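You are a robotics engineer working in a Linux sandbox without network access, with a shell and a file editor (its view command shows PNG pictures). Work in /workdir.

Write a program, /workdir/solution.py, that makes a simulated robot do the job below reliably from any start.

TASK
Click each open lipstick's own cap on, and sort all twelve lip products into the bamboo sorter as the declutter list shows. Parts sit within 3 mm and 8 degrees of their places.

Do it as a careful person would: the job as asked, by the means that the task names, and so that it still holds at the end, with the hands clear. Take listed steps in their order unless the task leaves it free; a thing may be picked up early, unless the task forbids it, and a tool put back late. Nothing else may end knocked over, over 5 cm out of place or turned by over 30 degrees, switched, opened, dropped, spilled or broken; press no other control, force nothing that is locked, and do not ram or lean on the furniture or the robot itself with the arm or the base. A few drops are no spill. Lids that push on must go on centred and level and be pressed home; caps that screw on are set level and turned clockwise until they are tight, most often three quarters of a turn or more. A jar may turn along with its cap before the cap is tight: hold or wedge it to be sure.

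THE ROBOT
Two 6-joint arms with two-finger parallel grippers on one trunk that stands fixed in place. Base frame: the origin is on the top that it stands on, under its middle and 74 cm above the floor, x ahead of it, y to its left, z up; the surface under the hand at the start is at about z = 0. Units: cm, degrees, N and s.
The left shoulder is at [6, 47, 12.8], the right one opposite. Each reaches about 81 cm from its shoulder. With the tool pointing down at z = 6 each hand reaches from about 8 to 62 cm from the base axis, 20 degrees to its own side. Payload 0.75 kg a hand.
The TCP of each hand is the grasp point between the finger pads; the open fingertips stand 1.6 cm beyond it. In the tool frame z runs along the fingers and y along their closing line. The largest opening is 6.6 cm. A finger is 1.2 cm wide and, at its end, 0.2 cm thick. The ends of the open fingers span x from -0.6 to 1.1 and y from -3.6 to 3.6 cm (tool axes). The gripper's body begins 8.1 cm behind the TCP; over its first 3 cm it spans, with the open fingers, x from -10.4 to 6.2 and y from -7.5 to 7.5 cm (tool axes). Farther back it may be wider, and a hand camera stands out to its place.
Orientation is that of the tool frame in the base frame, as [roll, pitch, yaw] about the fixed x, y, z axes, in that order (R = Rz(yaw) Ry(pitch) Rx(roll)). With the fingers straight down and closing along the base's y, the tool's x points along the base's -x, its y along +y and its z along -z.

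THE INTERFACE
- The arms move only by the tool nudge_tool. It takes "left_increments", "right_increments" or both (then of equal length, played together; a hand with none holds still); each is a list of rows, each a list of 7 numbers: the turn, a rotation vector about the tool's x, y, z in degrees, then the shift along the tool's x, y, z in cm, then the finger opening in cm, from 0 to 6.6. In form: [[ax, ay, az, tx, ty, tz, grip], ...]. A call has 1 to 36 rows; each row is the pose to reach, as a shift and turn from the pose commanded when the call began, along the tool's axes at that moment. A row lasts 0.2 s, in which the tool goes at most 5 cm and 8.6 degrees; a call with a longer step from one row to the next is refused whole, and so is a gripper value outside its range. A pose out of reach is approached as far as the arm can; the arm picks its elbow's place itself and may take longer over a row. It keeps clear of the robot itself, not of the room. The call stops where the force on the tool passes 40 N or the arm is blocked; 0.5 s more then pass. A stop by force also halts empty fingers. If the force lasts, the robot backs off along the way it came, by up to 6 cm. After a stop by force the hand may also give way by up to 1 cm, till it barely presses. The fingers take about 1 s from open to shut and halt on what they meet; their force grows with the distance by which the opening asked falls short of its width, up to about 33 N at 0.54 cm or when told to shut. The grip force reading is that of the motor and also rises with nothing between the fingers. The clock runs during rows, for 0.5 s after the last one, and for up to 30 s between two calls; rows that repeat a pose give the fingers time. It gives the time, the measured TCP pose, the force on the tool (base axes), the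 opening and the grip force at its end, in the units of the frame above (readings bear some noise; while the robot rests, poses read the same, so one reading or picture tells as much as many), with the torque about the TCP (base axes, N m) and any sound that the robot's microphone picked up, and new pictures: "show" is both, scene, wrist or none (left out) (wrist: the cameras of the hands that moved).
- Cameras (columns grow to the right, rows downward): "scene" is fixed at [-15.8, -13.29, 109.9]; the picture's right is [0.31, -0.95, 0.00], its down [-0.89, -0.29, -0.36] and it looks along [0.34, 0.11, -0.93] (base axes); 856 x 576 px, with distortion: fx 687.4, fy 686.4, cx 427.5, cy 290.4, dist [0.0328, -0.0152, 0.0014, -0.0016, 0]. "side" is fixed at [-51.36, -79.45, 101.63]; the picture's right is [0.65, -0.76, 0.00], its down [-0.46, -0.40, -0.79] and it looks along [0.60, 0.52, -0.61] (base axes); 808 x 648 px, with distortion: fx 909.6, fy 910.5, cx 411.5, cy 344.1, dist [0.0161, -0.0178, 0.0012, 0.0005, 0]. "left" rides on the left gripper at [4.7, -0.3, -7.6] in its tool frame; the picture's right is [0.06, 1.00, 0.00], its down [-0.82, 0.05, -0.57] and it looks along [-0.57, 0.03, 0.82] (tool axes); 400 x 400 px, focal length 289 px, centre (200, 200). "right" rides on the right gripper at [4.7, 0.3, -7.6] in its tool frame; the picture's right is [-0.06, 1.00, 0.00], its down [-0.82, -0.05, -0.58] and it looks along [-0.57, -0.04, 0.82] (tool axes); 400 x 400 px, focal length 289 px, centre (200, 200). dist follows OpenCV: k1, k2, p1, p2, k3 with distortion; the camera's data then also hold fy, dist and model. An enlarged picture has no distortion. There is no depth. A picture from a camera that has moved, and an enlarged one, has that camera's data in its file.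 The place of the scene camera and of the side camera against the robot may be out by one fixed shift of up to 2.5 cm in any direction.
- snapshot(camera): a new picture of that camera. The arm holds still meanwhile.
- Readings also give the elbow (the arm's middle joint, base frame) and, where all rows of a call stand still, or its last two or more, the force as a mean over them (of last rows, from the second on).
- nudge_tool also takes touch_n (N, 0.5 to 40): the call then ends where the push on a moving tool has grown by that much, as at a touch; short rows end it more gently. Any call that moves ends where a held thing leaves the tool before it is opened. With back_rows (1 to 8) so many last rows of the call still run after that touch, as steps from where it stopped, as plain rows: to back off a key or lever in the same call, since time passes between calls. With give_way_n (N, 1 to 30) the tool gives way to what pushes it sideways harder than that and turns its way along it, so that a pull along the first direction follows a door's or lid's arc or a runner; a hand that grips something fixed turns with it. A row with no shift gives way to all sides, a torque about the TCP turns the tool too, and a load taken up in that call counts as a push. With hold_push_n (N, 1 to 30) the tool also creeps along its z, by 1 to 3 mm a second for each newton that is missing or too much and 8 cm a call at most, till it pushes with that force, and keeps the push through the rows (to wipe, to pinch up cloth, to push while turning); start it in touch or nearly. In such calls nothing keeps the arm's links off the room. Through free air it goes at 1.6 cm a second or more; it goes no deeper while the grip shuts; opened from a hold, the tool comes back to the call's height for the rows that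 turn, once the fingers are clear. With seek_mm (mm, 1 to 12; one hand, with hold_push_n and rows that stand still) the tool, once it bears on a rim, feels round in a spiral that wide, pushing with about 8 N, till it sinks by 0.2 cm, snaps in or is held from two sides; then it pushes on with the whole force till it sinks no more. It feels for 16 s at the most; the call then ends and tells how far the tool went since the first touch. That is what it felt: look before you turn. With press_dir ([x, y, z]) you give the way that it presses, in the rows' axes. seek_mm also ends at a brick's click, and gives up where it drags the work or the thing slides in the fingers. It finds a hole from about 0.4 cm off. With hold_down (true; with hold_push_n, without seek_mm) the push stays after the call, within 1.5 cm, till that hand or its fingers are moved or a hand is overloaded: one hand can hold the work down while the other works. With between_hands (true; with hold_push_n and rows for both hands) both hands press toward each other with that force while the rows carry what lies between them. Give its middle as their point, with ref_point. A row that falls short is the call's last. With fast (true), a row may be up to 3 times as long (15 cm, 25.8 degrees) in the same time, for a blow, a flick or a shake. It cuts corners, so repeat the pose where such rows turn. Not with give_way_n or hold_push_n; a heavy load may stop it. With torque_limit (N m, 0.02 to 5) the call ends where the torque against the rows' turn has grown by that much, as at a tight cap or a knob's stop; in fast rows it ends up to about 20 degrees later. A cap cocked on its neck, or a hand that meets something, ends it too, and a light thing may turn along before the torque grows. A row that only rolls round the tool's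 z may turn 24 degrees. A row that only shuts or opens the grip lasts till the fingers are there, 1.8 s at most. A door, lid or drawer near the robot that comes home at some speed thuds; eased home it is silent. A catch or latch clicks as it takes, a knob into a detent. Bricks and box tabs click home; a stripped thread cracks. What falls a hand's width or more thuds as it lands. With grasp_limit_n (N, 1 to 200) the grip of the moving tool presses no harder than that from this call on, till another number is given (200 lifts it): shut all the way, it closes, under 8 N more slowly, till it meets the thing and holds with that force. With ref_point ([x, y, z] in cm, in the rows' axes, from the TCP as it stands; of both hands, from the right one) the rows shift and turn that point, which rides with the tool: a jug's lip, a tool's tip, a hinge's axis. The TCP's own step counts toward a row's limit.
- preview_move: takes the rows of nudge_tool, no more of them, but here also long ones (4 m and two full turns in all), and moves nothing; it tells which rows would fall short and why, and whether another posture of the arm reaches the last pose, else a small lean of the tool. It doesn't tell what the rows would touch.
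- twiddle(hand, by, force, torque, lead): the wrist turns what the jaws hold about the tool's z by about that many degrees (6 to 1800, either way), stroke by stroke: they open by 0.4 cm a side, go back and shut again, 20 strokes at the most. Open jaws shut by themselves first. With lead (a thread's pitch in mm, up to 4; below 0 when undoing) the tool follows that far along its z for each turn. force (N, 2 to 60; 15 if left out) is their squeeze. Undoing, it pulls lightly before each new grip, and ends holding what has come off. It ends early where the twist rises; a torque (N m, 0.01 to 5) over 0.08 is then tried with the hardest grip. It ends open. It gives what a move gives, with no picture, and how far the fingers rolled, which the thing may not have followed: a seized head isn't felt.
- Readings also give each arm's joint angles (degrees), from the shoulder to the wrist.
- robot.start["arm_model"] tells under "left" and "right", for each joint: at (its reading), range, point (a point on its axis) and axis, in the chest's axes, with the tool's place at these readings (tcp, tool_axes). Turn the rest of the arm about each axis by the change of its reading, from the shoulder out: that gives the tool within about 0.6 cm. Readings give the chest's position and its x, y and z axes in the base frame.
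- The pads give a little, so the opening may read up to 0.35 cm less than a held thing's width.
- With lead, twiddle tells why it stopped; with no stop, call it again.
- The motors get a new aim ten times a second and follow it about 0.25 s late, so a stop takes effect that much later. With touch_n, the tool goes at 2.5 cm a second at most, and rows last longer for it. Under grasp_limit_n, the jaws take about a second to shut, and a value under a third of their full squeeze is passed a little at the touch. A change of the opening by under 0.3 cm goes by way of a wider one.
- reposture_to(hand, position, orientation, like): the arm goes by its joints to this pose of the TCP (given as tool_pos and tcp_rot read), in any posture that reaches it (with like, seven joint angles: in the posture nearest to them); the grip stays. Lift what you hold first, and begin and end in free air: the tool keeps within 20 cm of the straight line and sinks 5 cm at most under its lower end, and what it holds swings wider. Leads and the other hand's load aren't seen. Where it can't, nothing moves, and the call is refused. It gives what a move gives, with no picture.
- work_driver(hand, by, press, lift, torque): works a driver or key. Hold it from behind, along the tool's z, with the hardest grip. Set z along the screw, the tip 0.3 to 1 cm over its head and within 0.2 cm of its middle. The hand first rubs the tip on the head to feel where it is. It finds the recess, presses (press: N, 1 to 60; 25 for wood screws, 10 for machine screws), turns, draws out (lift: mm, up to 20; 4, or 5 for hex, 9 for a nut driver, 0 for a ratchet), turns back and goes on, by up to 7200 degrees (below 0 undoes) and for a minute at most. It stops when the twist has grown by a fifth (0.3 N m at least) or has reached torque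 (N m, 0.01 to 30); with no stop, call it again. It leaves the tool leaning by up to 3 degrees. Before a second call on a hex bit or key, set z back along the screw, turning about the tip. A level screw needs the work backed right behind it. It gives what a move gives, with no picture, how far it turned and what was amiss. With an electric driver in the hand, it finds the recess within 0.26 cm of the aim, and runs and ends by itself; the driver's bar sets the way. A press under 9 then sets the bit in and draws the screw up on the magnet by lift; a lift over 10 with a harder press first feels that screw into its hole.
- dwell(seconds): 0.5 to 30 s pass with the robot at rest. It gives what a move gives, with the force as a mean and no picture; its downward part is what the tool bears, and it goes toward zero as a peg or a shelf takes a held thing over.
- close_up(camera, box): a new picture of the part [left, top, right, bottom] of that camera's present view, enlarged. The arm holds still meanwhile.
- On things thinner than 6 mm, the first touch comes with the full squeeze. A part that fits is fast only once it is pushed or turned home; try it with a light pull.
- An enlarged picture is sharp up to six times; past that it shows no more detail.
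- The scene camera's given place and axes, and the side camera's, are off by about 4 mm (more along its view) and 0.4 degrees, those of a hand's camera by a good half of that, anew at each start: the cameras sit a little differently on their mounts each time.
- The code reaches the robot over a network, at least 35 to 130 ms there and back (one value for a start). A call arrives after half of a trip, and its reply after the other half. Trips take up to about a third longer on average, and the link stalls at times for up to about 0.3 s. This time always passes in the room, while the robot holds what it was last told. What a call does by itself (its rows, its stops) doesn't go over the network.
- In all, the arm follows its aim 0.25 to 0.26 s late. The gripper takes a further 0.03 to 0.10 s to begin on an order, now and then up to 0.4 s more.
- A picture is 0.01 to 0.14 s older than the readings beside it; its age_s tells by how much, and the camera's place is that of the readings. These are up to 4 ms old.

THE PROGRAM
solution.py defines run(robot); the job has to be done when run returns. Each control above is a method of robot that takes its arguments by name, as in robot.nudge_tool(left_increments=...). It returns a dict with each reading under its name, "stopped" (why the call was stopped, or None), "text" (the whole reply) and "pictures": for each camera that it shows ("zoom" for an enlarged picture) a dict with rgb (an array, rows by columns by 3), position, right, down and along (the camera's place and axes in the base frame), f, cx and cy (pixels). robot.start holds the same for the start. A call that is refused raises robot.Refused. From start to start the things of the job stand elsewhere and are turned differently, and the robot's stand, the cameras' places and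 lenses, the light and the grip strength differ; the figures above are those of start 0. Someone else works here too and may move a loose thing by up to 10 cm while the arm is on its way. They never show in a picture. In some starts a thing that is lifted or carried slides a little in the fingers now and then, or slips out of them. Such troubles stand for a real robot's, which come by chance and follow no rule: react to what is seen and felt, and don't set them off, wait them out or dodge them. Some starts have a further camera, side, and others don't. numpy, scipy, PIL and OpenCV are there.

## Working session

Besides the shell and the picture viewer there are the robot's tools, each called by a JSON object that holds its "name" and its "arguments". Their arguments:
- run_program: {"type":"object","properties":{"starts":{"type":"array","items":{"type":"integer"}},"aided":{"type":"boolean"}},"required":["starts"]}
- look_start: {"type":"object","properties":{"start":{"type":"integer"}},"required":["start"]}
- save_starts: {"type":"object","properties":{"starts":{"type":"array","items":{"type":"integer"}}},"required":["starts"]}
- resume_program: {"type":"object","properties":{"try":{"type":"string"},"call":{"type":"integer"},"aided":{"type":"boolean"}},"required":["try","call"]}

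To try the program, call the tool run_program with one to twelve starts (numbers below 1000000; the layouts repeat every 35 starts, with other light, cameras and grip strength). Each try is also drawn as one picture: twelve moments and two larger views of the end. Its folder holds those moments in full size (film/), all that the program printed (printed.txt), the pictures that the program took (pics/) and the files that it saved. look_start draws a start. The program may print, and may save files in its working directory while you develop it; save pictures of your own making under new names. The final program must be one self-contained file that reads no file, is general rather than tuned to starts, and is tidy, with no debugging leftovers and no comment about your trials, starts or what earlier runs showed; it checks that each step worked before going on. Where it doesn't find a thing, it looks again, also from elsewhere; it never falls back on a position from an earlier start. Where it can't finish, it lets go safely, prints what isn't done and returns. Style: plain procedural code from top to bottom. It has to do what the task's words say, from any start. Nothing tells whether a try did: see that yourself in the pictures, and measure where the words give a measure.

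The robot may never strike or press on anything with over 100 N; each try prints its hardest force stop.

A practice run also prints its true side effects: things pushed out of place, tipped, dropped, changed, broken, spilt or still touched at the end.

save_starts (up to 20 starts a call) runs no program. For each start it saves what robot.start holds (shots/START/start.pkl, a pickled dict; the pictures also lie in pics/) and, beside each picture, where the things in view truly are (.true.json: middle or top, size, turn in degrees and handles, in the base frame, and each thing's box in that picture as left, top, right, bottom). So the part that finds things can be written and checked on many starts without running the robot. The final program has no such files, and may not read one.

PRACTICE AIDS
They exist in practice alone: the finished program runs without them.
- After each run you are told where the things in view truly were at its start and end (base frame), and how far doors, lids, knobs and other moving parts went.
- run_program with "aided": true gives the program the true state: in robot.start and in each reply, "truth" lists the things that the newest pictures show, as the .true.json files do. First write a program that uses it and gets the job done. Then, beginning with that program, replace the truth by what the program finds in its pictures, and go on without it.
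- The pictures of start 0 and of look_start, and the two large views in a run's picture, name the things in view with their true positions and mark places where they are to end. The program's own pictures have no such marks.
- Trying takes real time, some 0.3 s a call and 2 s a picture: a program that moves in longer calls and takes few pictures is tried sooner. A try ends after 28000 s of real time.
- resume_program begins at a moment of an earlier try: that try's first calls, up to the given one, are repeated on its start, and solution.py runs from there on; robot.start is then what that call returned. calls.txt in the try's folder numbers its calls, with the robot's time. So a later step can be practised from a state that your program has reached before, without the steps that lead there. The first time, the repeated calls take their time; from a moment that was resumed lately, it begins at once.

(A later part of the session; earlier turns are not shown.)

```bash
cd /workdir && ls && wc -l src/*.py && cat src/70_handling.py
```

```text
__pycache__
allt.pkl
an1.py
an2.py
base.py
build.sh
chk.py
col.pkl
dev.py
dm.py
ed.py
exp.py
final.py
fit1.py
fix.pkl
lay0.pkl
lay1.pkl
lg.sh
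lib.py
m1.py
m2.py
m3.py
m4.py
mkfinal.py
mklay.py
mont.py
mos.pkl
offl.py
p.py
pics
plot.py
prep.py
prep2.py
runs
sb.sh
shots
solution.py
src
start0
stub_full.py
stub_look.py
t2.py
t3.py
t5.py
t_a.py
t_cal.py
t_col.py
t_col2.py
t_col3.py
t_find.py
t_find2.py
t_find3.py
t_fix.py
t_fix2.py
t_h.py
t_held.py
t_id.py
t_mem.py
t_plan.py
t_prof.py
t_ring.py
t_sw.py
tab.py
v
v1.py
   142 src/10_geometry.py
   149 src/20_motion.py
   152 src/30_vision.py
   117 src/40_fixtures.py
   124 src/45_shapes.py
   144 src/50_calibration.py
   349 src/55_finding.py
   428 src/60_planning.py
   386 src/70_handling.py
   213 src/80_job.py
  2204 total


# ---------------------------------------------------------------------------
# Taking, setting down and capping
# ---------------------------------------------------------------------------

GRIP_FORCE = 22
VARIATIONS = ((0, 0), (0, 0), (0.2, 0), (-0.2, 0), (0, 0.18), (0, -0.18), (0.35, 0), (-0.35, 0))


def trace(*words):
    pass


def look_at(camera, points=None):
    """A picture, round these points if there are any. The list is masked if it is in the way, and so is a hand's load."""
    view = hand_view(camera, points) if camera in SIDES else scene_view(points)
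    held = W['held'].get(camera)
    if held:
        hide(view, casing(held['shape'], view['tool'] @ held['in_hand'], 0.08))
    if camera not in SIDES and behind_list(view['pose'][:3, 3], np.mean(points, 0)):
        hide(view, carry(W['list'] @ SHEET, SHEET_CORNERS))
    return view


def casing(shape, T, margin):
    """Points round a thing whose hull just covers it."""
    if shape == 'gloss':
        return bounds(shape, T, margin)
    return carry(T, np.vstack([circle([0, 0, z], radius(shape) + margin, 16)[:, :3] for z in (-margin, HEIGHT[shape] + margin)]))


def locate(side, thing, span):
    """Finds a thing anew with the hand's camera, within span of where it should be.

    Its colour or a clear outline must prove it; with a narrow span, just after it was seen or held, a fainter one will do.
    """
    view = look_at(side, bounds(thing['shape'], thing['pose'], span + 0.8))
    score, share, T = refit(view, thing, thing['pose'], span)
    trace('locate', thing, view, T, score, share)
    mistaken = span > 1 and rather_lipstick(view, thing, T)
    if mistaken:
        lipstick_of(thing)['pose'] = T
    proven = score > CLEAR and share > 0.3 or score > FAINT and share > 0.4 or share > (0.52 if span < 1 else 0.7)
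    if mistaken or not proven or span > 1 and off_colour(view, thing, T):
        forget(thing)
        raise Setback(f"{thing['name']} is not where it was")
    thing['pose'] = righted(view, thing['shape'], T)
    if thing['pose'] is not T:
        raise Setback(f"{thing['name']} lies the other way round")


def forget(thing):
    thing['refuted'].append(thing['pose'][:3, 3])
    lose(thing)


def lose(thing):
    thing.update(last_place=thing['pose'][:3, 3], pose=None)


def fit_held(view, thing, widely):
    """The held thing's pose in the picture, near where it was or anywhere between the fingers, and the share on edges."""
    frame = view['tool'] @ pose(np.eye(3), GRIP)
    before = inv(frame) @ view['tool'] @ thing['in_hand']
    starts = [frame @ twist([0, angle, 0, shift, 0, 0]) @ before
              for angle, shift in ((0, 0), (-2.5, 0), (2.5, 0), (0, -0.15), (0, 0.15), (-2, -0.13), (2, 0.13))]
    if widely:
        steps, found = np.arange(-1.8, 1.9, 0.15), []
        shifts = np.stack(np.meshgrid(steps, 0, steps), -1).reshape(-1, 3) @ frame[:3, :3].T
        for angle in (0, -7, 7, -14, 14, -22, 22, -32, 32, -45, 45):
            swung = frame @ twist([0, angle, 0, 0, 0, 0]) @ before
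            scores = likeness(view, thing, swung, shifts)
            found.append((scores.max() + (angle == 0), shifted(swung, shifts[scores.argmax()])))
        starts[1:] = [start for _, start in sorted(found, key=lambda item: -item[0])[:6]]
    fits = [fit_shape(view, thing['shape'], start, frame, [0.7, 3, 0.7, 0.2, 0.06, 0.2], 0.15) for start in starts]

    def merit(fit):
        T, share, count = fit
        change = untwist(inv(frame) @ T @ inv(before))
        explained = (share - 0.3) * min(1.2, count / (fits[0][2] + 1))
        return (likeness(view, thing, T)[0] + snugness(view, thing, T) + 1.5 * explained
                - 0.005 * norm(change[:3]) - 0.02 * min(norm(change[:3]), 3) - 0.1 * norm(change[3:]))

    return max(fits, key=merit)[:2]


def sight_held(side):
    """Finds how the thing sits in the fingers, and returns the picture. It may have slid or swung in them."""
    thing = W['held'][side]
    if not gripping(side):
        raise Setback(f"{thing['name']} is not in the fingers")
    for margin, enough in ((0.7, 0.64), (2.5, 1.1), (0.7, 0.4)):
        view = hand_view(side, bounds(thing['shape'], tool(side) @ thing['in_hand'], margin))
        prepare_search(view)
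        T, share = fit_held(view, thing, margin > 1)
        trace('held', thing, view, T, likeness(view, thing, T)[0], share)
        if share > enough or margin > 1:
            thing['in_hand'] = inv(view['tool']) @ T
        if share > enough:
            return view
    raise Setback(f"{thing['name']} cannot be made out in the fingers")


def nearest_pose(side, poses):
    return max(poses, key=lambda T: np.trace(T[:3, :3].T @ tool(side)[:3, :3]))


def take(side, thing, hold, start):
    """Picks a thing up with the planned hold, and lifts it clear."""
    shape, opening = thing['shape'], approach_opening(thing['shape'])
    W['opening'][side] = opening
    travel(side, within_reach(side, drawn_back(start, TRAVEL_HEIGHT + 1 - start[2, 3])))
    above = GRIP_DEPTH[shape] + 1.5 if upright(thing['pose']) else 2.6
    locate(side, thing, 1.4)
    goal = nearest_pose(side, grasps(shape, thing['pose'], hold))
    if crowding(side, goal, opening, (thing,), 0.0) == np.inf:
        raise Setback(f"the hand does not fit round {thing['name']} as planned")
    swing(side, [within_reach(side, T) for T in straight(tool(side), shifted(goal, (above + 0.5) * UP))])
    locate(side, thing, 0.5)
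    target = carry(nearest_pose(side, grasps(shape, thing['pose'], hold)), GRIP)
    if not close_in(side, GRIP, target + above * UP, 0.12):
        raise Setback(f"the {side} hand does not get to {thing['name']}")
    for _ in range(2):
        if offset_from(side, GRIP, target)[2] < -0.15:
            sink(side, GRIP, target, -offset_from(side, GRIP, target)[2])
    trace('grip', offset_from(side, GRIP, target), untwist(inv(goal) @ tool(side))[:3])
    if norm(offset_from(side, GRIP, target)) > 0.45:
        raise Setback(f"the {side} hand does not get down to {thing['name']}")
    set_opening(side, 0, grasp_limit_n=GRIP_FORCE)
    trace('width', W['width'][side])
    in_hand = inv(tool(side)) @ thing['pose']
    if not -0.45 < W['width'][side] - gripped_width(shape, in_hand) < 0.3:
        set_opening(side, opening)
        raise Setback(f"the fingers did not close on {thing['name']}")
    if shape == 'gloss':  # the fingers square it
        in_hand = in_hand @ pose(np.eye(3), GLOSS * UP) @ pose(rx(np.arctan(in_hand[1, 2] / in_hand[1, 1])), 0) @ pose(np.eye(3), -GLOSS * UP)
    in_hand[1, 3] -= carry(in_hand, carry(inv(in_hand), GRIP) * [shape == 'gloss', 0, 1])[1]  # the fingers centre it
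    thing.update(in_hand=in_hand, pose=None, refuted=[], fumbles=0, misses=0)
    W['held'][side] = thing
    lift(side, 3.0)
    view = sight_held(side)
    T = view['tool'] @ thing['in_hand']
    turned = righted(view, shape, T)
    if turned is not T:
        thing['in_hand'] = inv(view['tool']) @ turned
        raise Setback(f"{thing['name']} is held by its other end")


def gripped_width(shape, in_hand):
    if shape == 'gloss':
        return 2 * radius(shape)
    heights, radii, _ = zip(*PROFILES[shape])
    return 2 * np.interp(carry(inv(in_hand), GRIP)[2] - 0.6, heights, radii)


def gripping(side):
    return W['width'][side] > 0.6


def carry_over(side, goal, height, spared=(), ahead=0.0):
    """Brings the held thing, turned as it is to be, to that height over its goal, or so far ahead of there."""
    thing = W['held'][side]
    for attempt in range(5):
        turn = correction(thing['shape'], tool(side) @ thing['in_hand'], goal)
        if attempt == 0 or norm(turn) > 5:
            cost, T = best_release(side, thing, inv(thing['in_hand']), goal, spared)
            if cost == np.inf:
                raise Setback(f"{thing['name']} cannot be brought to its place as it is held")
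            offset = height * UP - ahead * unit(T[:3, 0] * [1, 1, 0])
            travel(side, within_reach(side, shifted(T, offset)))
        elif norm(turn * ([0.6, 0.6, 2.2] if thing['shape'] == 'gloss' else 1)) < 1.5 or attempt > 2:
            return
        else:
            T = pose(twist([*turn, 0, 0, 0])[:3, :3] @ (tool(side) @ thing['in_hand'])[:3, :3], goal[:3, 3] + offset)
            T = within_reach(side, T @ inv(thing['in_hand']))
            top = within_reach(side, shifted(T, 1.5 * UP))
            swing(side, [*straight(tool(side), top), top, *straight(top, T, 0.7)])
        sight_held(side)
        trace('askew', correction(thing['shape'], tool(side) @ thing['in_hand'], goal))
    raise Setback(f"{thing['name']} keeps swinging in the fingers")


def correction(shape, now, goal):
    """The turn, as a rotation vector in degrees, that a thing lacks to sit as at its goal."""
    if shape == 'gloss':
        return min((untwist(goal @ flat(0, 0, spin) @ inv(now))[:3] for spin in (0, 180)), key=norm)
    return np.cross(now[:3, 2], goal[:3, 2]) / DEG


def sight_hollow(side, goal, rise):
    """The goal in the sorter or rack as this arm sees it from here, given how much higher the arm has felt its rim."""
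    name = 'sorter' if ground(goal[:3, 3]) == SORTER_TOP else 'rack'
    mouth = goal[:3, 3] * [1, 1, 0] + ground(goal[:3, 3]) * UP
    view = look_at(side, mouth + CORNERS * [6, 6, 0])
    for thing in W['things']:
        if thing['pose'] is not None and norm(thing['pose'][:3, 3] - mouth) < 20:
            hide(view, casing(thing['shape'], thing['pose'], 0.15))
    outline = placed(pose(np.eye(3), -mouth) @ W[name], FIXTURES[name][0](0.15))
    outline = outline[norm(outline[:, :3], axis=1) < 11]
    start = pose(np.eye(3), mouth + rise * UP)
    x, share, count, _ = fit_edges(view, lambda x: drawn(view, placed(start @ twist(x), outline)), [0.1, 0.1, 0.5, 0.3, 0.3, 0.05],
                                   np.geomspace(0.4 * view['scale'], 2.5, 6))
    trace('hollow', view, placed(start @ twist(x), outline), x, share, count)
    if share < 0.4 or count < 40:
        raise Setback(f'the {name} is not where it was')
    return varied(side, start @ twist(x) @ shifted(goal, -mouth))


def varied(side, goal):
    """The goal, moved a little another way after each miss with the held thing; first along the line of sight."""
    along, across = VARIATIONS[W['held'][side]['misses'] % len(VARIATIONS)]
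    return shifted(goal, rz(azimuth(tool(side)[:3, 0]) * DEG) @ [along, across, 0])


def askew(side, goal):
    """By how many degrees the held thing is turned against its goal."""
    thing = W['held'][side]
    return norm(correction(thing['shape'], tool(side) @ thing['in_hand'], goal))


def line_up(side, goal, height, tolerance):
    """Brings the foot of the held thing to that height over the goal. Tells whether it is there, and has not slid meanwhile."""
    thing, point = W['held'][side], goal[:3, 3] + height * UP
    for _ in range(4):
        foot = thing['in_hand'][:3, 3]
        arrived = close_in(side, foot, point, tolerance)
        sight_held(side)
        trace('lined up', offset_from(side, thing['in_hand'][:3, 3], point), askew(side, goal))
        if askew(side, goal) > 4.5:
            break
        if arrived and norm((tool(side)[:3, :3] @ (thing['in_hand'][:3, 3] - foot)) * [1, 1, 0.25]) < tolerance:
            return True
    return False


def foot_offset(side, goal):
    return offset_from(side, W['held'][side]['in_hand'][:3, 3], goal[:3, 3])


def push_down(side, goal, beyond, firmness):
    """Sinks the held thing to a little beyond the goal, till it clicks or strays, or till the command leads it by firmness.

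    Gives the height that is left.
    """
    lead, clicks, height = 0.0, W['clicks'], -foot_offset(side, goal)[2]
    while height + beyond > 0.07 and lead < firmness and W['clicks'] == clicks:
        depth = min(0.5, max(height + 0.03, 0.25))
        sink(side, W['held'][side]['in_hand'][:3, 3], goal[:3, 3], depth)
        before, height = height, -foot_offset(side, goal)[2]
        lead = max(0.0, lead + 0.85 * depth - (before - height))
        trace('push', foot_offset(side, goal), lead)
        if lead > 0.15 and norm(foot_offset(side, goal)[:2]) > 0.5:
            break
    return height


def let_go(side, T):
    """Opens the fingers, notes the thing at T, and draws the hand up off it."""
    thing, W['held'][side] = W['held'][side], None
    thing['pose'] = T
    set_opening(side, approach_opening(thing['shape']) - 0.3)
    clear = drawn_back(tool(side), min(GRIP_DEPTH[thing['shape']], 2.5) + 2.2)
    swing(side, [within_reach(side, T) for T in straight(tool(side), clear, 0.8)])


def drop_allowed(side, depth):
    """How far above its floor the held thing may be let go. Its lowest corner or the fingertips may touch before its foot."""
    if depth < 0.1:
        return 0.6
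    thing = W['held'][side]
    T = tool(side) @ thing['in_hand']
    lowest = min(casing(thing['shape'], T, 0)[:, 2].min(), carry(tool(side), hand_points(round(W['width'][side], 1)))[:, 2].min() - depth)
    return min(depth - 0.15, max(0.45 * depth, T[2, 3] - lowest + 0.25))


def set_down(side, goal):
    """Puts the held thing on the table or into a hollow, and checks that it stays there."""
    thing, top, rise = W['held'][side], ground(goal[:3, 3]), 0.0
    depth = max(0, top - goal[2, 3])
    for _ in range(5):
        carry_over(side, goal, depth + 2.0)
        aim = sight_hollow(side, goal, rise) if sunk(goal) else goal
        if not line_up(side, aim, depth + 0.6, 0.08 if sunk(goal) else 0.3):
            continue
        if sunk(goal):
            aim = sight_hollow(side, goal, rise)
            if norm(foot_offset(side, aim)[:2]) > 0.13 and not line_up(side, aim, depth + 0.6, 0.08):
                continue
        height = push_down(side, aim, -0.1, 0.45) if sunk(goal) else push_down(side, aim, 0.15, 0.3)
        sight_held(side)
        trace('down', foot_offset(side, aim), askew(side, aim))
        height = (height - foot_offset(side, aim)[2]) / 2
        if height < drop_allowed(side, depth) and askew(side, aim) < (7 if sunk(goal) else 4):
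            let_go(side, aim if sunk(goal) else shifted(aim, -foot_offset(side, aim) * [1, 1, 0]))
            return locate(side, thing, 0.5 if sunk(goal) else 0.9)
        thing['misses'] += 1
        if 0.75 * depth < height < depth + 0.5:  # it stands on the rim
            rise = aim[2, 3] + height - top
        lift(side, max(1.0, depth + 1.5 - height))
        sight_held(side)
    raise Setback(f"{thing['name']} does not go into its place")


def click_on(side, lipstick):
    """Puts the held cap over its lipstick and presses it home."""
    cap, length = lipstick['cap'], HEIGHT[lipstick['shape']] - CAP_SEAT[lipstick['shape']]
    for _ in range(4):
        ahead = max(0, 12 * cap['in_hand'][0, 2])  # a cap held leaning toward the camera hides what is right under it
        carry_over(side, cap_seat(lipstick), length + 2.2, (lipstick,), ahead)
        locate(side, lipstick, 1.2)
        if not line_up(side, varied(side, cap_seat(lipstick)), length + 0.6, 0.07):
            continue
        if ahead < 1:
            locate(side, lipstick, 0.3)
        seat, clicks = varied(side, cap_seat(lipstick)), W['clicks']
        if norm(foot_offset(side, seat)[:2]) > 0.12 and not line_up(side, seat, length + 0.6, 0.07):
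            continue
        height = push_down(side, seat, 0.5, 0.7)
        if W['clicks'] > clicks and height < 0.8:
            push_down(side, seat, 0.1, 0.1)
            lipstick.update(pose=shifted(lipstick['pose'], -foot_offset(side, seat) * [0.5, 0.5, 0]), shape=lipstick['kind'])
            W['things'] = [thing for thing in W['things'] if thing is not cap]
            let_go(side, None)
            return locate(side, lipstick, 0.5)
        cap['misses'] += 1
        lift(side, length + 2.0 - height)
        sight_held(side)
    raise Setback(f"{cap['name']} does not click on")


def lower_at(side, T):
    """Lowers the hand to T, or till its load touches, and lets go."""
    place = T @ W['held'][side]['in_hand']
    travel(side, within_reach(side, shifted(T, 3 * UP)))
    push_down(side, place, 0.1, 0.3)
    let_go(side, place)


def lay_down(side, goal):
    """Lays the held gloss on the table, which levels it, and checks that it is there."""
    thing = W['held'][side]
    cost, T = best_release(side, thing, inv(thing['in_hand']), goal, ())
    if cost == np.inf:
        raise Setback(f"{thing['name']} cannot be laid down as it is held")
    lower_at(side, T)
    locate(side, thing, 1.4)


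def put_away(side):
    """Puts whatever the hand holds, however it sits in the fingers, on a free part of the table."""
    thing = W['held'][side]
    places = [place for place in standing_places(thing) + lying_places(thing) if not sunk(place)]
    releases = (best_release(side, thing, inv(thing['in_hand']), place, ()) for place in places)
    T = next((T for cost, T in releases if cost < np.inf), None)
    if T is None:
        spot = free_spots(thing, tucked(side, 0, 25)[:2, 3], 4.0)[0]
        T = tool_pose(spot, azimuth(spot - SHOULDER[side]), 0)
        T = shifted(T, -UP * carry(T, loaded_hand(side))[:, 2].min())
    lower_at(side, T)
    lose(thing)


def do_step(place, lipstick, thing):
    """Takes a thing, unless it is in hand already, and brings it to its place or onto its lipstick."""
    if place is None:
        put_away(holder(thing))
        raise Setback(f"{thing['name']} had to be put down")
    plan = plan_move(thing, place, (lipstick,) if lipstick else ())
    trace('plan', thing, *plan, place)
    _, side, hold, start = plan
    try:
        park(other_side(side))
        if hold is not None:
            take(side, thing, hold, start)
        if lipstick:
            click_on(side, lipstick)
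        elif thing['shape'] == 'gloss' and not sunk(place):
            lay_down(side, place)
        else:
            set_down(side, place)
    except Setback:
        thing['setbacks'] += 1
        thing['fumbles'] += 1
        thing['tried'] += [] if hold is None else [(side, hold)]
        raise
```

```bash
cd /workdir && cat src/60_planning.py
```

```text
# ---------------------------------------------------------------------------
# Planning: where the hands fit and what the arms reach
# ---------------------------------------------------------------------------

GRIP = np.array([0.35, 0.0, 1.0])  # the tool's point that is set on a thing's axis
GRIP_DEPTH = {'open slim': 5.0, 'open wide': 1.9, 'slim cap': 0.9, 'wide cap': 0.9,  # below the thing's top
              'slim': 1.8, 'wide': 1.5, 'pot': 0.45, 'gloss': 0.2}
FINGER = np.array([[1.6, -0.3, 0.95, 0, 0.3], [-1, -1.3, 1.45, 0.25, 1.35],  # z, then the limits in x and outward
                   [-4.5, -3, 2.8, 0.6, 2.8], [-7.2, -3, 2.8, 0.6, 2.8]])
TILTS = {0: 0, 12: 0.3, 22: 1.0, 30: 2.0, 37: 3.5, -12: 1.0, -24: 3.0}  # and what each costs
STANDING_UP_TILTS = {62: 0, 56: 0.5, 68: 0.5}
LYING_TILTS = {90: 0, -90: 0, 102: 0.5, -78: 0.5, 78: 1.0, -102: 1.0, 114: 2.0, -66: 2.0}
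STOPOVER_COST = 4.5
SORTING_ORDER = ('gloss', 'pot', 'wide', 'slim')
PATIENCE = 6  # setbacks with one thing
TRAVEL_HEIGHT = 11.0
ARM_FOOT = (10.0, 7.6)  # radius and height
LONGEST_SPAN = 59.2  # from shoulder to wrist


def shell(low, high, step):
    """Points on the faces of a box."""
    axes = [np.linspace(a, b, 2 + int((b - a) / step)) for a, b in zip(low, high)]
    grid = np.stack(np.meshgrid(*axes), -1).reshape(-1, 3)
    return grid[((grid == low) | (grid == high)).any(1)]


HAND_BODY = np.vstack([shell((-2.2, -7.8, -10), (2.2, 7.8, -7.2), 1.5), shell((3.3, -1.4, -9.3), (6.4, 1.4, -6.6), 1.5),
                       shell((-12.3, -2.5, -13.7), (-6, 2.5, -9), 2), shell((-4, -4, -23), (4, 4, -10), 3)])


def finger_section(z, opening):
    x0, x1, y0, y1 = (np.interp(-z, -FINGER[:, 0], FINGER[:, i]) for i in range(1, 5))
    return [(x, opening / 2 + y, z) for x in np.linspace(x0, x1, 4) for y in (y0, y1)]


@functools.cache
def hand_points(opening):
    """Points on the gripper, in the tool's frame."""
    finger = np.vstack([finger_section(z, opening) for z in np.arange(1.6, -7.2, -0.7)])
    return np.vstack([finger, finger * [1, -1, 1], HAND_BODY])


def loaded_hand(side):
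    """Points on the gripper and on what it holds."""
    points, held = hand_points(round(W['width'][side], 1)), W['held'][side]
    return np.vstack([points, bounds(held['shape'], held['in_hand'])]) if held else points


def segment_distance(points, a, b):
    along = np.clip((points - a) @ (b - a) / ((b - a) @ (b - a)), 0, 1)
    return norm(points - a - along[:, None] * (b - a), axis=1)


def room_to_furniture(side, T, points):
    """The least distance from the arm, and from these points on its hand at T, to walls, list, pole and robot."""
    elbow, wrist, _ = arm_points(side, inverse(side, T))
    where = np.vstack([carry(T, points), np.linspace(elbow, wrist, 6)])
    walls = (TABLE[0] + TABLE[1] - carry(inv(W['table']), where)[:, :2]).min(1)
    board = box_distance(carry(inv(W['list'] @ SHEET), where) - [14.85, 0, -0.3], [15.2, 21.3, 0.5])
    gaps = np.min([walls, board, segment_distance(where, np.zeros(3), np.array([-18, 0, 45])) - 5.5], 0)
    return min(gaps[:-6].min(), gaps[-6:].min() - 4.5, room_to_foot(side, T, points),
               segment_distance(where[:-6], SHOULDER[side], elbow).min() - 4)


def room_to_foot(side, T, points):
    """The least distance from these points on the hand at T to the arm's foot, as the robot reads it."""
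    x, y, z = (carry(forward(side, joints_for(side, T)), points) - SHOULDER[side] * [1, 1, 0]).T
    return overshoot(np.hypot(x, y) - ARM_FOOT[0], z - ARM_FOOT[1]).min()


def permitted(side, T, opening, margin):
    """Asks the robot, which keeps clear of itself, whether the hand may come down to T and by the margin nearer to its foot."""
    key = (side, opening, margin, *T.round(2).ravel())
    if key not in W['permitted']:
        if not W['held'][side] and not 0 <= W['opening'][side] - opening < 0.4:
            set_opening(side, opening)  # the preview goes by the present opening
        deeper = shifted(T, margin * unit(SHOULDER[side] * [1, 1, 0] - T[:3, 3]) - (margin + 0.1) * UP)
        path = joint_path(side, [shifted(T, TRAVEL_HEIGHT * UP), deeper])
        path[-1] += friction(path[-1]) * downward(side, path[-1]) - sag(path[-1])
        rows = [[*untwist(inv(W['aim'][side]) @ forward(side, q)).tolist(), opening] for q in path[::-1 - len(path) // 7][::-1]]
        short = call('preview_move', **{side + '_increments': rows}).get(side + ' hand would fall short', '')
        W['permitted'][key] = str(len(rows)) not in short.split('(')[0]
    return W['permitted'][key]


def room_to_things(points, spared=()):
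    """The least distance from points to the things on the table."""
    least, points = 9.0, points[points[:, 2] < TRAVEL_HEIGHT + 1]
    for thing in W['things']:
        if thing['pose'] is not None and all(thing['name'] != other['name'] for other in spared):
            near = points[(np.abs(points - middle(thing['shape'], thing['pose'])) < 6.5).all(1)]
            if len(near):
                least = min(least, distance(thing['shape'], carry(inv(thing['pose']), near)).min())
    return least


def room_to_ground(points):
    """The least distance from points to the table and the fixtures that lie on it."""
    gaps, points = [points[:, 2].min()], points[points[:, 2] < max(6, points[:, 2].min() + 1)]
    for name, top in (('sorter', SORTER_TOP), ('rack', RACK_TOP)):
        gaps.append(box_distance(carry(inv(W[name]), points), [*FOOTPRINT[name], top]).min())
    x, y, z = np.abs(carry(inv(W['tray']), points)).T
    rim = np.maximum(x - FOOTPRINT['tray'][0], y - FOOTPRINT['tray'][1])
    gaps += [overshoot(np.abs(rim + 0.3) - 0.45, z - TRAY_RIM).min(), overshoot(rim, z - TRAY_FLOOR).min()]
    gaps += [overshoot(norm(points[:, :2] - SHOULDER[side][:2], axis=1) - 11, z - 1).min() for side in SIDES]
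    return min(gaps)


def strain(side, T):
    """How awkward a tool pose is for the arm; infinite if it is out of reach."""
    wrist = T[:3, 3] - HAND * T[:3, 2] - SHOULDER[side]
    span, reach = norm(wrist), norm(wrist[:2])
    if span > LONGEST_SPAN or reach < 12:
        return np.inf
    waist, shoulder, elbow, roll, pitch, spin = inverse(side, T) / DEG - W['calibration'][side][:6]
    if not (abs(waist) < 120 and -95 < shoulder < 64 and 8 < elbow < 170 and abs(roll) < 105 and 20 < pitch < 121 and abs(spin) < 165):
        return np.inf
    return norm([max(0, span - 50) / 8, max(0, 20 - reach) / 8, roll / 70, spin / 140, T[2, 1] / 0.13]) ** 2


def within_reach(side, T):
    """T, drawn toward the shoulder if it is too far from it."""
    wrist = T[:3, 3] - HAND * T[:3, 2] - SHOULDER[side]
    excess = norm(wrist[:2]) - np.sqrt((LONGEST_SPAN - 0.3) ** 2 - wrist[2] ** 2)
    return shifted(T, -unit(wrist * [1, 1, 0]) * max(0, excess))


def raised(side, T):
    """T, lifted till the hand and its load clear all things; a gloss that is held off its middle gets room to droop."""
    held, height = W['held'][side], TRAVEL_HEIGHT
    if held and held['shape'] == 'gloss':
        height += 1.5 * abs(carry(inv(held['in_hand']), GRIP)[0])
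    return within_reach(side, shifted(T, UP * max(0, height - carry(T, loaded_hand(side))[:, 2].min())))


def tucked(side, bearing, reach, height=23):
    return tool_pose(SHOULDER[side] * [1, 1, 0] + rz(bearing * DEG) @ [reach, 0, height], bearing, 0)


def parked(side):
    """Where the arm hides next to nothing from the scene camera."""
    return tucked(side, 0 if side == 'left' else -15, 27, 33)


def drawn_back(T, height):
    """T, raised by that much, and moved back so that the hand's camera still sees what was between the fingers."""
    lean = max(0, -T[2, 0])
    return shifted(T, height * (UP - unit(T[:3, 2] * [1, 1, 0]) * lean))


def route_room(side, stations):
    """The least clearance on the way through these poses; zero if it leaves the arm's reach."""
    least, points = 9.0, loaded_hand(side)
    for q in joint_path(side, stations)[1::2]:
        T = true_pose(side, forward(side, q))
        least = min(least, room_to_furniture(side, T, points[::2]))
    return least


def travel(side, goal):
    """Goes up, over the things, and down to the goal."""
    now = tool(side)
    bearings = [azimuth(T[:3, 3] - HAND * T[:3, 2] - SHOULDER[side]) for T in (now, goal)]
    up, over = raised(side, now), raised(side, shifted(goal, 1.5 * UP))
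    rise, fall = ([within_reach(side, T) for T in line] for line in (straight(now, up), straight(over, goal)))
    inward = [shifted(T, rz(bearing * DEG) @ [-7, 0, 3]) for T, bearing in zip((up, over), bearings)]
    detours = ([], [tucked(side, np.mean(bearings), 36)], inward, [tucked(side, bearing, 34) for bearing in bearings],
               [inward[0], *(tucked(side, bearing, 32) for bearing in bearings), inward[1]])
    best, most = None, -np.inf
    for detour in detours:
        room = route_room(side, [up, *detour, over]) if all(strain(side, T) < np.inf for T in detour) else -np.inf
        if room > most + 0.3 or best is None:
            best, most = detour, room
        if most > 1.8:
            break
    swing(side, [*rise, up, *best, over, over, *fall])


def park(side):
    if norm(tool(side)[:3, 3] - parked(side)[:3, 3]) > 3:
        travel(side, parked(side))


def holds(thing, goal):
    """The ways to hold a thing on its way to the goal, each as its cost and the tool's pose in the thing's frame."""
    shape, standing, options = thing['shape'], upright(thing['pose']), []
    tilts = TILTS if standing else STANDING_UP_TILTS if upright(goal) else LYING_TILTS
    if shape == 'gloss':
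        shifts = {(-0.8, 0): 0, (1, 0): 1.5, (-2, 0): 2.0, (-0.8, 0.25): 2.5}
        if not sunk(goal):  # held by an end it droops, which does no harm where it is just laid down
            shifts |= {(-0.8, -0.4): -0.2, (-2, -0.4): 1.0, (2.2, -0.4): 2.0, (-3.3, -0.4): 3.0, (3.3, -0.4): 3.5,
                       (-3.3, 0): 6.0, (3.3, 0): 6.5}
    elif standing:
        shifts = {(0, 0): 0, (0.4, 0): 2.5}
    else:
        shifts = {(0, 0): 0} if upright(goal) else {(0, 0): 0.5, (0, -1.2): 0, (0, -2.4): 0.5}
    for tilt, (across, up) in itertools.product(tilts, shifts):
        point = np.array([across, 0, HEIGHT[shape] - GRIP_DEPTH[shape] + up])
        if standing:
            point[2] += 0.6 * (np.cos(tilt * DEG) + abs(np.sin(tilt * DEG)) - 1)  # the fingertips stay as low
        else:
            point[0] = np.sign(tilt) * min(0, radius(shape) - 1.0)
        end_on = tilt < 0 and standing and 'cap' in shape  # the camera can hardly tell how such a cap leans
        options.append((tilts[tilt] + shifts[across, up] + end_on * (7 if goal[2, 3] > TRAY_RIM else 1),
                        tool_pose(point, 0, tilt) @ pose(np.eye(3), -GRIP)))
    return sorted(options, key=lambda option: option[0])


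def spun(shape, T, hold):
    """The tool poses with this hold on a thing at T; they differ by turns that leave the thing looking the same."""
    spins = (0, 180) if shape == 'gloss' or not upright(T) else range(0, 360, 12)
    return [T @ flat(0, 0, spin) @ hold for spin in spins]


def grasps(shape, T, hold):
    """The tool poses for taking a thing at T. A gloss can be taken with the hand leaning aside; the fingers square it."""
    pivot = pose(np.eye(3), carry(hold, GRIP + [0, 0, 0.6]))
    return [grasp for lean in ((0, 18, -18, 27, -27) if shape == 'gloss' else (0,))
            for grasp in spun(shape, T, pivot @ pose(rx(lean * DEG), 0) @ inv(pivot) @ hold)]


def approach_opening(shape):
    return round(2 * radius(shape) + 1.2, 1)


def crowding(side, T, opening, spared, margin=0.2):
    """The cost of the hand's being at T and above it, from how near it comes to anything; infinite if it lacks the margin."""
    hand = hand_points(opening)
    points = carry(T, hand)
    if points[:, 2].min() < 0:
        return np.inf
    room = min(room_to_things(points, spared), room_to_ground(points[points[:, 2] > points[:, 2].min() + 0.7])) - 0.05
    if room < margin or room_to_ground(points) < margin - 0.2:
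        return np.inf
    for higher in (T, within_reach(side, shifted(T, 8 * UP)), within_reach(side, drawn_back(T, 8))):
        room = min(room, room_to_furniture(side, higher, hand) - 0.5)
    if room < margin or room_to_foot(side, T, hand) < 2.5 and not permitted(side, T, opening, margin):
        return np.inf
    return 4 * max(0, 1 - (room - margin) / 1.2) ** 2


def best_pose(side, poses, opening, spared, headroom, budget=np.inf):
    """The cheapest of these tool poses, as (cost, pose). The arm must reach the headroom above it too."""
    best = (np.inf, None)
    for cost, i in sorted((strain(side, T), i) for i, T in enumerate(poses)):
        if cost >= min(best[0], budget):
            break
        cost = max(cost, strain(side, shifted(poses[i], headroom * UP)))
        if cost < min(best[0], budget):
            best = cheapest(best, (cost + crowding(side, poses[i], opening, spared), poses[i]))
    return best


def cheapest(*options):
    return min(options, key=lambda option: option[0])


def best_release(side, thing, hold, goal, spared, budget=np.inf):
    """The best tool pose for letting go at the goal, as (cost, pose). A thing that has slid may be let go a little higher."""
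    poses = [shifted(T, 0.3 * UP * (thing['pose'] is None)) for T in spun(thing['shape'], goal, hold)]
    return best_pose(side, poses, approach_opening(thing['shape']) - 0.3, (thing, *spared), 5, budget)


def plan_move(thing, goal, spared=()):
    """The best way to take a thing to the goal with one arm, as (cost, side, hold, tool pose for taking it)."""
    shape, best, side = thing['shape'], (np.inf, None, None, None), holder(thing)
    if thing['pose'] is None:
        return best_release(side, thing, inv(thing['in_hand']), goal, spared)[0], side, None, None
    for (cost, hold), side in itertools.product(holds(thing, goal), SIDES):
        cost += 1.5 * sum(side == tried[0] and np.allclose(hold, tried[1]) for tried in thing['tried'])
        if cost < best[0]:
            cost += best_release(side, thing, hold, goal, spared, best[0] - cost)[0]
        if cost < best[0]:
            more, start = best_pose(side, grasps(shape, thing['pose'], hold), approach_opening(shape), (thing,), 3, best[0] - cost)
            best = cheapest(best, (cost + more, side, hold, start))
    return best


def holder(thing):
    return next((side for side in SIDES if W['held'][side] and W['held'][side]['name'] == thing['name']), None)


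def lying(thing):
    """Whether a thing lies, or is held as it was picked up lying."""
    return abs(thing['in_hand'][2, 2]) < 0.7 if thing['pose'] is None else not upright(thing['pose'])


def free_spots(thing, near, size):
    """Places on the bare table with room for a thing of that radius; roomy ones and those near the given point first."""
    spots = np.stack(np.meshgrid(np.arange(8, 56, 1.5), np.arange(-44, 45, 1.5), 0), -1).reshape(-1, 3)
    gaps = [norm(spots, axis=1) - 7] + [norm(spots[:, :2] - SHOULDER[side][:2], axis=1) - 16 for side in SIDES]
    gaps += [box_distance(carry(inv(W[name]), spots), [*half, 9]) for name, half in FOOTPRINT.items()]
    gaps.append(box_distance(carry(inv(W['list']), spots) - [15, 0, 0], [20, 23, 9]))
    gaps += [distance(other['shape'], carry(inv(other['pose']), spots + UP)) - 1 for other in W['things']
             if other['name'] != thing['name'] and other['pose'] is not None]
    room = np.min(gaps, 0) - size
    costs, chosen = norm(spots[:, :2] - near, axis=1) + 5 * np.maximum(0, 3.5 - room), []
    for spot in spots[room > 1.2][np.argsort(costs[room > 1.2])]:
        if len(chosen) < 8 and all(norm(spot - other) > 5 for other in chosen):
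            chosen.append(spot)
    return chosen


def standing_places(thing):
    """Where a thing can be stood for a while, within the reach of both arms if possible."""
    near = np.array([W['sorter'][0, 3] - 13, 0])
    if thing['shape'] == 'gloss':
        return [flat(x, y, yaw) for x, y, _ in free_spots(thing, near, GLOSS[0] - 0.5)[:4] for yaw in (90, 30, -30)]
    places = [flat(x, y, 0) for x, y, _ in free_spots(thing, near, radius(thing['shape']))]
    if thing['shape'] in ('slim', 'open slim') and not lying(thing):
        return [T for T in seats('slim')[1:] if room_to_things(carry(T, [2 * UP])) > 0.3][:4] + places
    return places


def lying_places(thing):
    """Where a thing can be laid so that it points away from a shoulder, for that arm to stand it up."""
    half = HEIGHT[thing['shape']] / 2
    level = pose(ry(90 * DEG), [-half, 0, radius(thing['shape'])])
    return [flat(x, y, azimuth(np.array([x, y]) - SHOULDER[side][:2]) + turn) @ level
            for turn in (0, 35, -35) for x, y, _ in free_spots(thing, np.array([W['sorter'][0, 3] - 13, 0]), half - 0.5)[:5]
            for side in SIDES if 30 < norm([x, y] - SHOULDER[side][:2]) < 50]


def best_stopover(thing, places, onward, budget=np.inf):
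    """The best place to put a thing down, as (cost, place). onward tells the further cost for the thing once there."""
    best = (budget, None)
    for rank, place in enumerate(places):
        cost = STOPOVER_COST + 0.15 * rank + (2 if 'slim' in thing['shape'] and not sunk(place) else 0)
        if cost < best[0]:
            cost += plan_move(thing, place)[0]
        if cost < best[0]:
            cost += onward(dict(thing, pose=place))
        best = cheapest(best, (cost, place))
    return best if best[1] is not None else (np.inf, None)


def plan_aside(thing):
    return best_stopover(thing, standing_places(thing), lambda _: 0)


def plan_standing_up(thing):
    """Where to put a lying thing next, as (cost, place): on its foot if an arm can do so, or else turned round."""
    best = plan_aside(thing)
    return cheapest(best, best_stopover(thing, lying_places(thing), lambda turned: plan_aside(turned)[0], best[0] - STOPOVER_COST))


def plan_route(thing, goal, spared=()):
    """Where to put a thing next on its way to the goal, as (cost, place). The place is the goal if it can go right there."""
    best = (plan_move(thing, goal, spared)[0] + (3 * thing['fumbles'] if holder(thing) else 0), goal)
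    return cheapest(best, best_stopover(thing, standing_places(thing), lambda moved: plan_move(moved, goal, spared)[0], best[0]))


def known(thing):
    return thing['pose'] is not None or holder(thing) is not None


def lipstick_of(cap):
    return next(thing for thing in W['things'] if thing.get('cap') is cap)


def cap_seat(lipstick):
    """Where the cap is when it is on."""
    return lipstick['pose'] @ flat(0, 0, 0, CAP_SEAT[lipstick['shape']])


def is_sorted(thing):
    goal = hollow(thing['kind'], thing['section'])
    return (thing['shape'] == thing['kind'] and thing['pose'] is not None and sunk(thing['pose'])
            and norm(thing['pose'][:3, 3] - goal[:3, 3]) < 0.6)


def plan_step(thing):
    """What to do with a thing next, as (cost, place, the lipstick that it is to go on there)."""
    if lying(thing):
        return *plan_standing_up(thing), None
    if thing['shape'] == thing['kind']:
        return *plan_route(thing, hollow(thing['kind'], thing['section'])), None
    lipstick = lipstick_of(thing) if 'cap' in thing['shape'] else None
    if lipstick is None or lipstick['pose'] is None or lying(lipstick):
        return np.inf, None, None
    seat = cap_seat(lipstick)
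    cost, place = plan_route(thing, seat, (lipstick,))
    return cost, place, lipstick if place is seat else None


def choose_among(things):
    """The first easy step for one of these things, or else the easiest, as (cost, place, lipstick, thing)."""
    best = (np.inf, None, None, None)
    for thing in things:
        cost, place, lipstick = plan_step(thing)
        best = cheapest(best, (cost + 2 * thing['setbacks'], place, lipstick, thing))
        if best[0] < 7:
            break
    return best


def choose_clearing(stuck):
    """A step that moves something away from a thing that no hand gets at."""
    def gap(other):
        return min(norm(other['pose'][:2, 3] - thing['pose'][:2, 3]) for thing in stuck)

    loose = [other for other in W['things'] if other['pose'] is not None and not (other['cleared'] or is_sorted(other))]
    for other in sorted(loose, key=gap) if stuck else ():
        cost, place = plan_aside(other) if gap(other) < 13 and not lying(other) else (np.inf, None)
        if cost < np.inf:
            other['cleared'] = True
            return cost, place, None, other
    return np.inf, None, None, None


def choose_step():
    """The next step, as (place, lipstick, thing): first what is in hand, then all caps, then the sorting."""
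    for thing in filter(None, W['held'].values()):
        cost, place, lipstick = plan_step(thing)
        return (place, lipstick, thing) if cost < np.inf and thing['setbacks'] < PATIENCE else (plan_aside(thing)[1], None, thing)
    pending = [thing for thing in W['things'] if known(thing) and not is_sorted(thing) and thing['setbacks'] < PATIENCE]
    uncapped = [thing for thing in pending if thing['shape'] != thing['kind']]
    products = [thing for kind in SORTING_ORDER for thing in pending if thing['shape'] == kind]
    for things in (uncapped, products):
        best = choose_among(things)
        if best[0] == np.inf:
            best = choose_clearing(things)
        if best[0] < np.inf:
            return best[1:]
    return None, None, None
```

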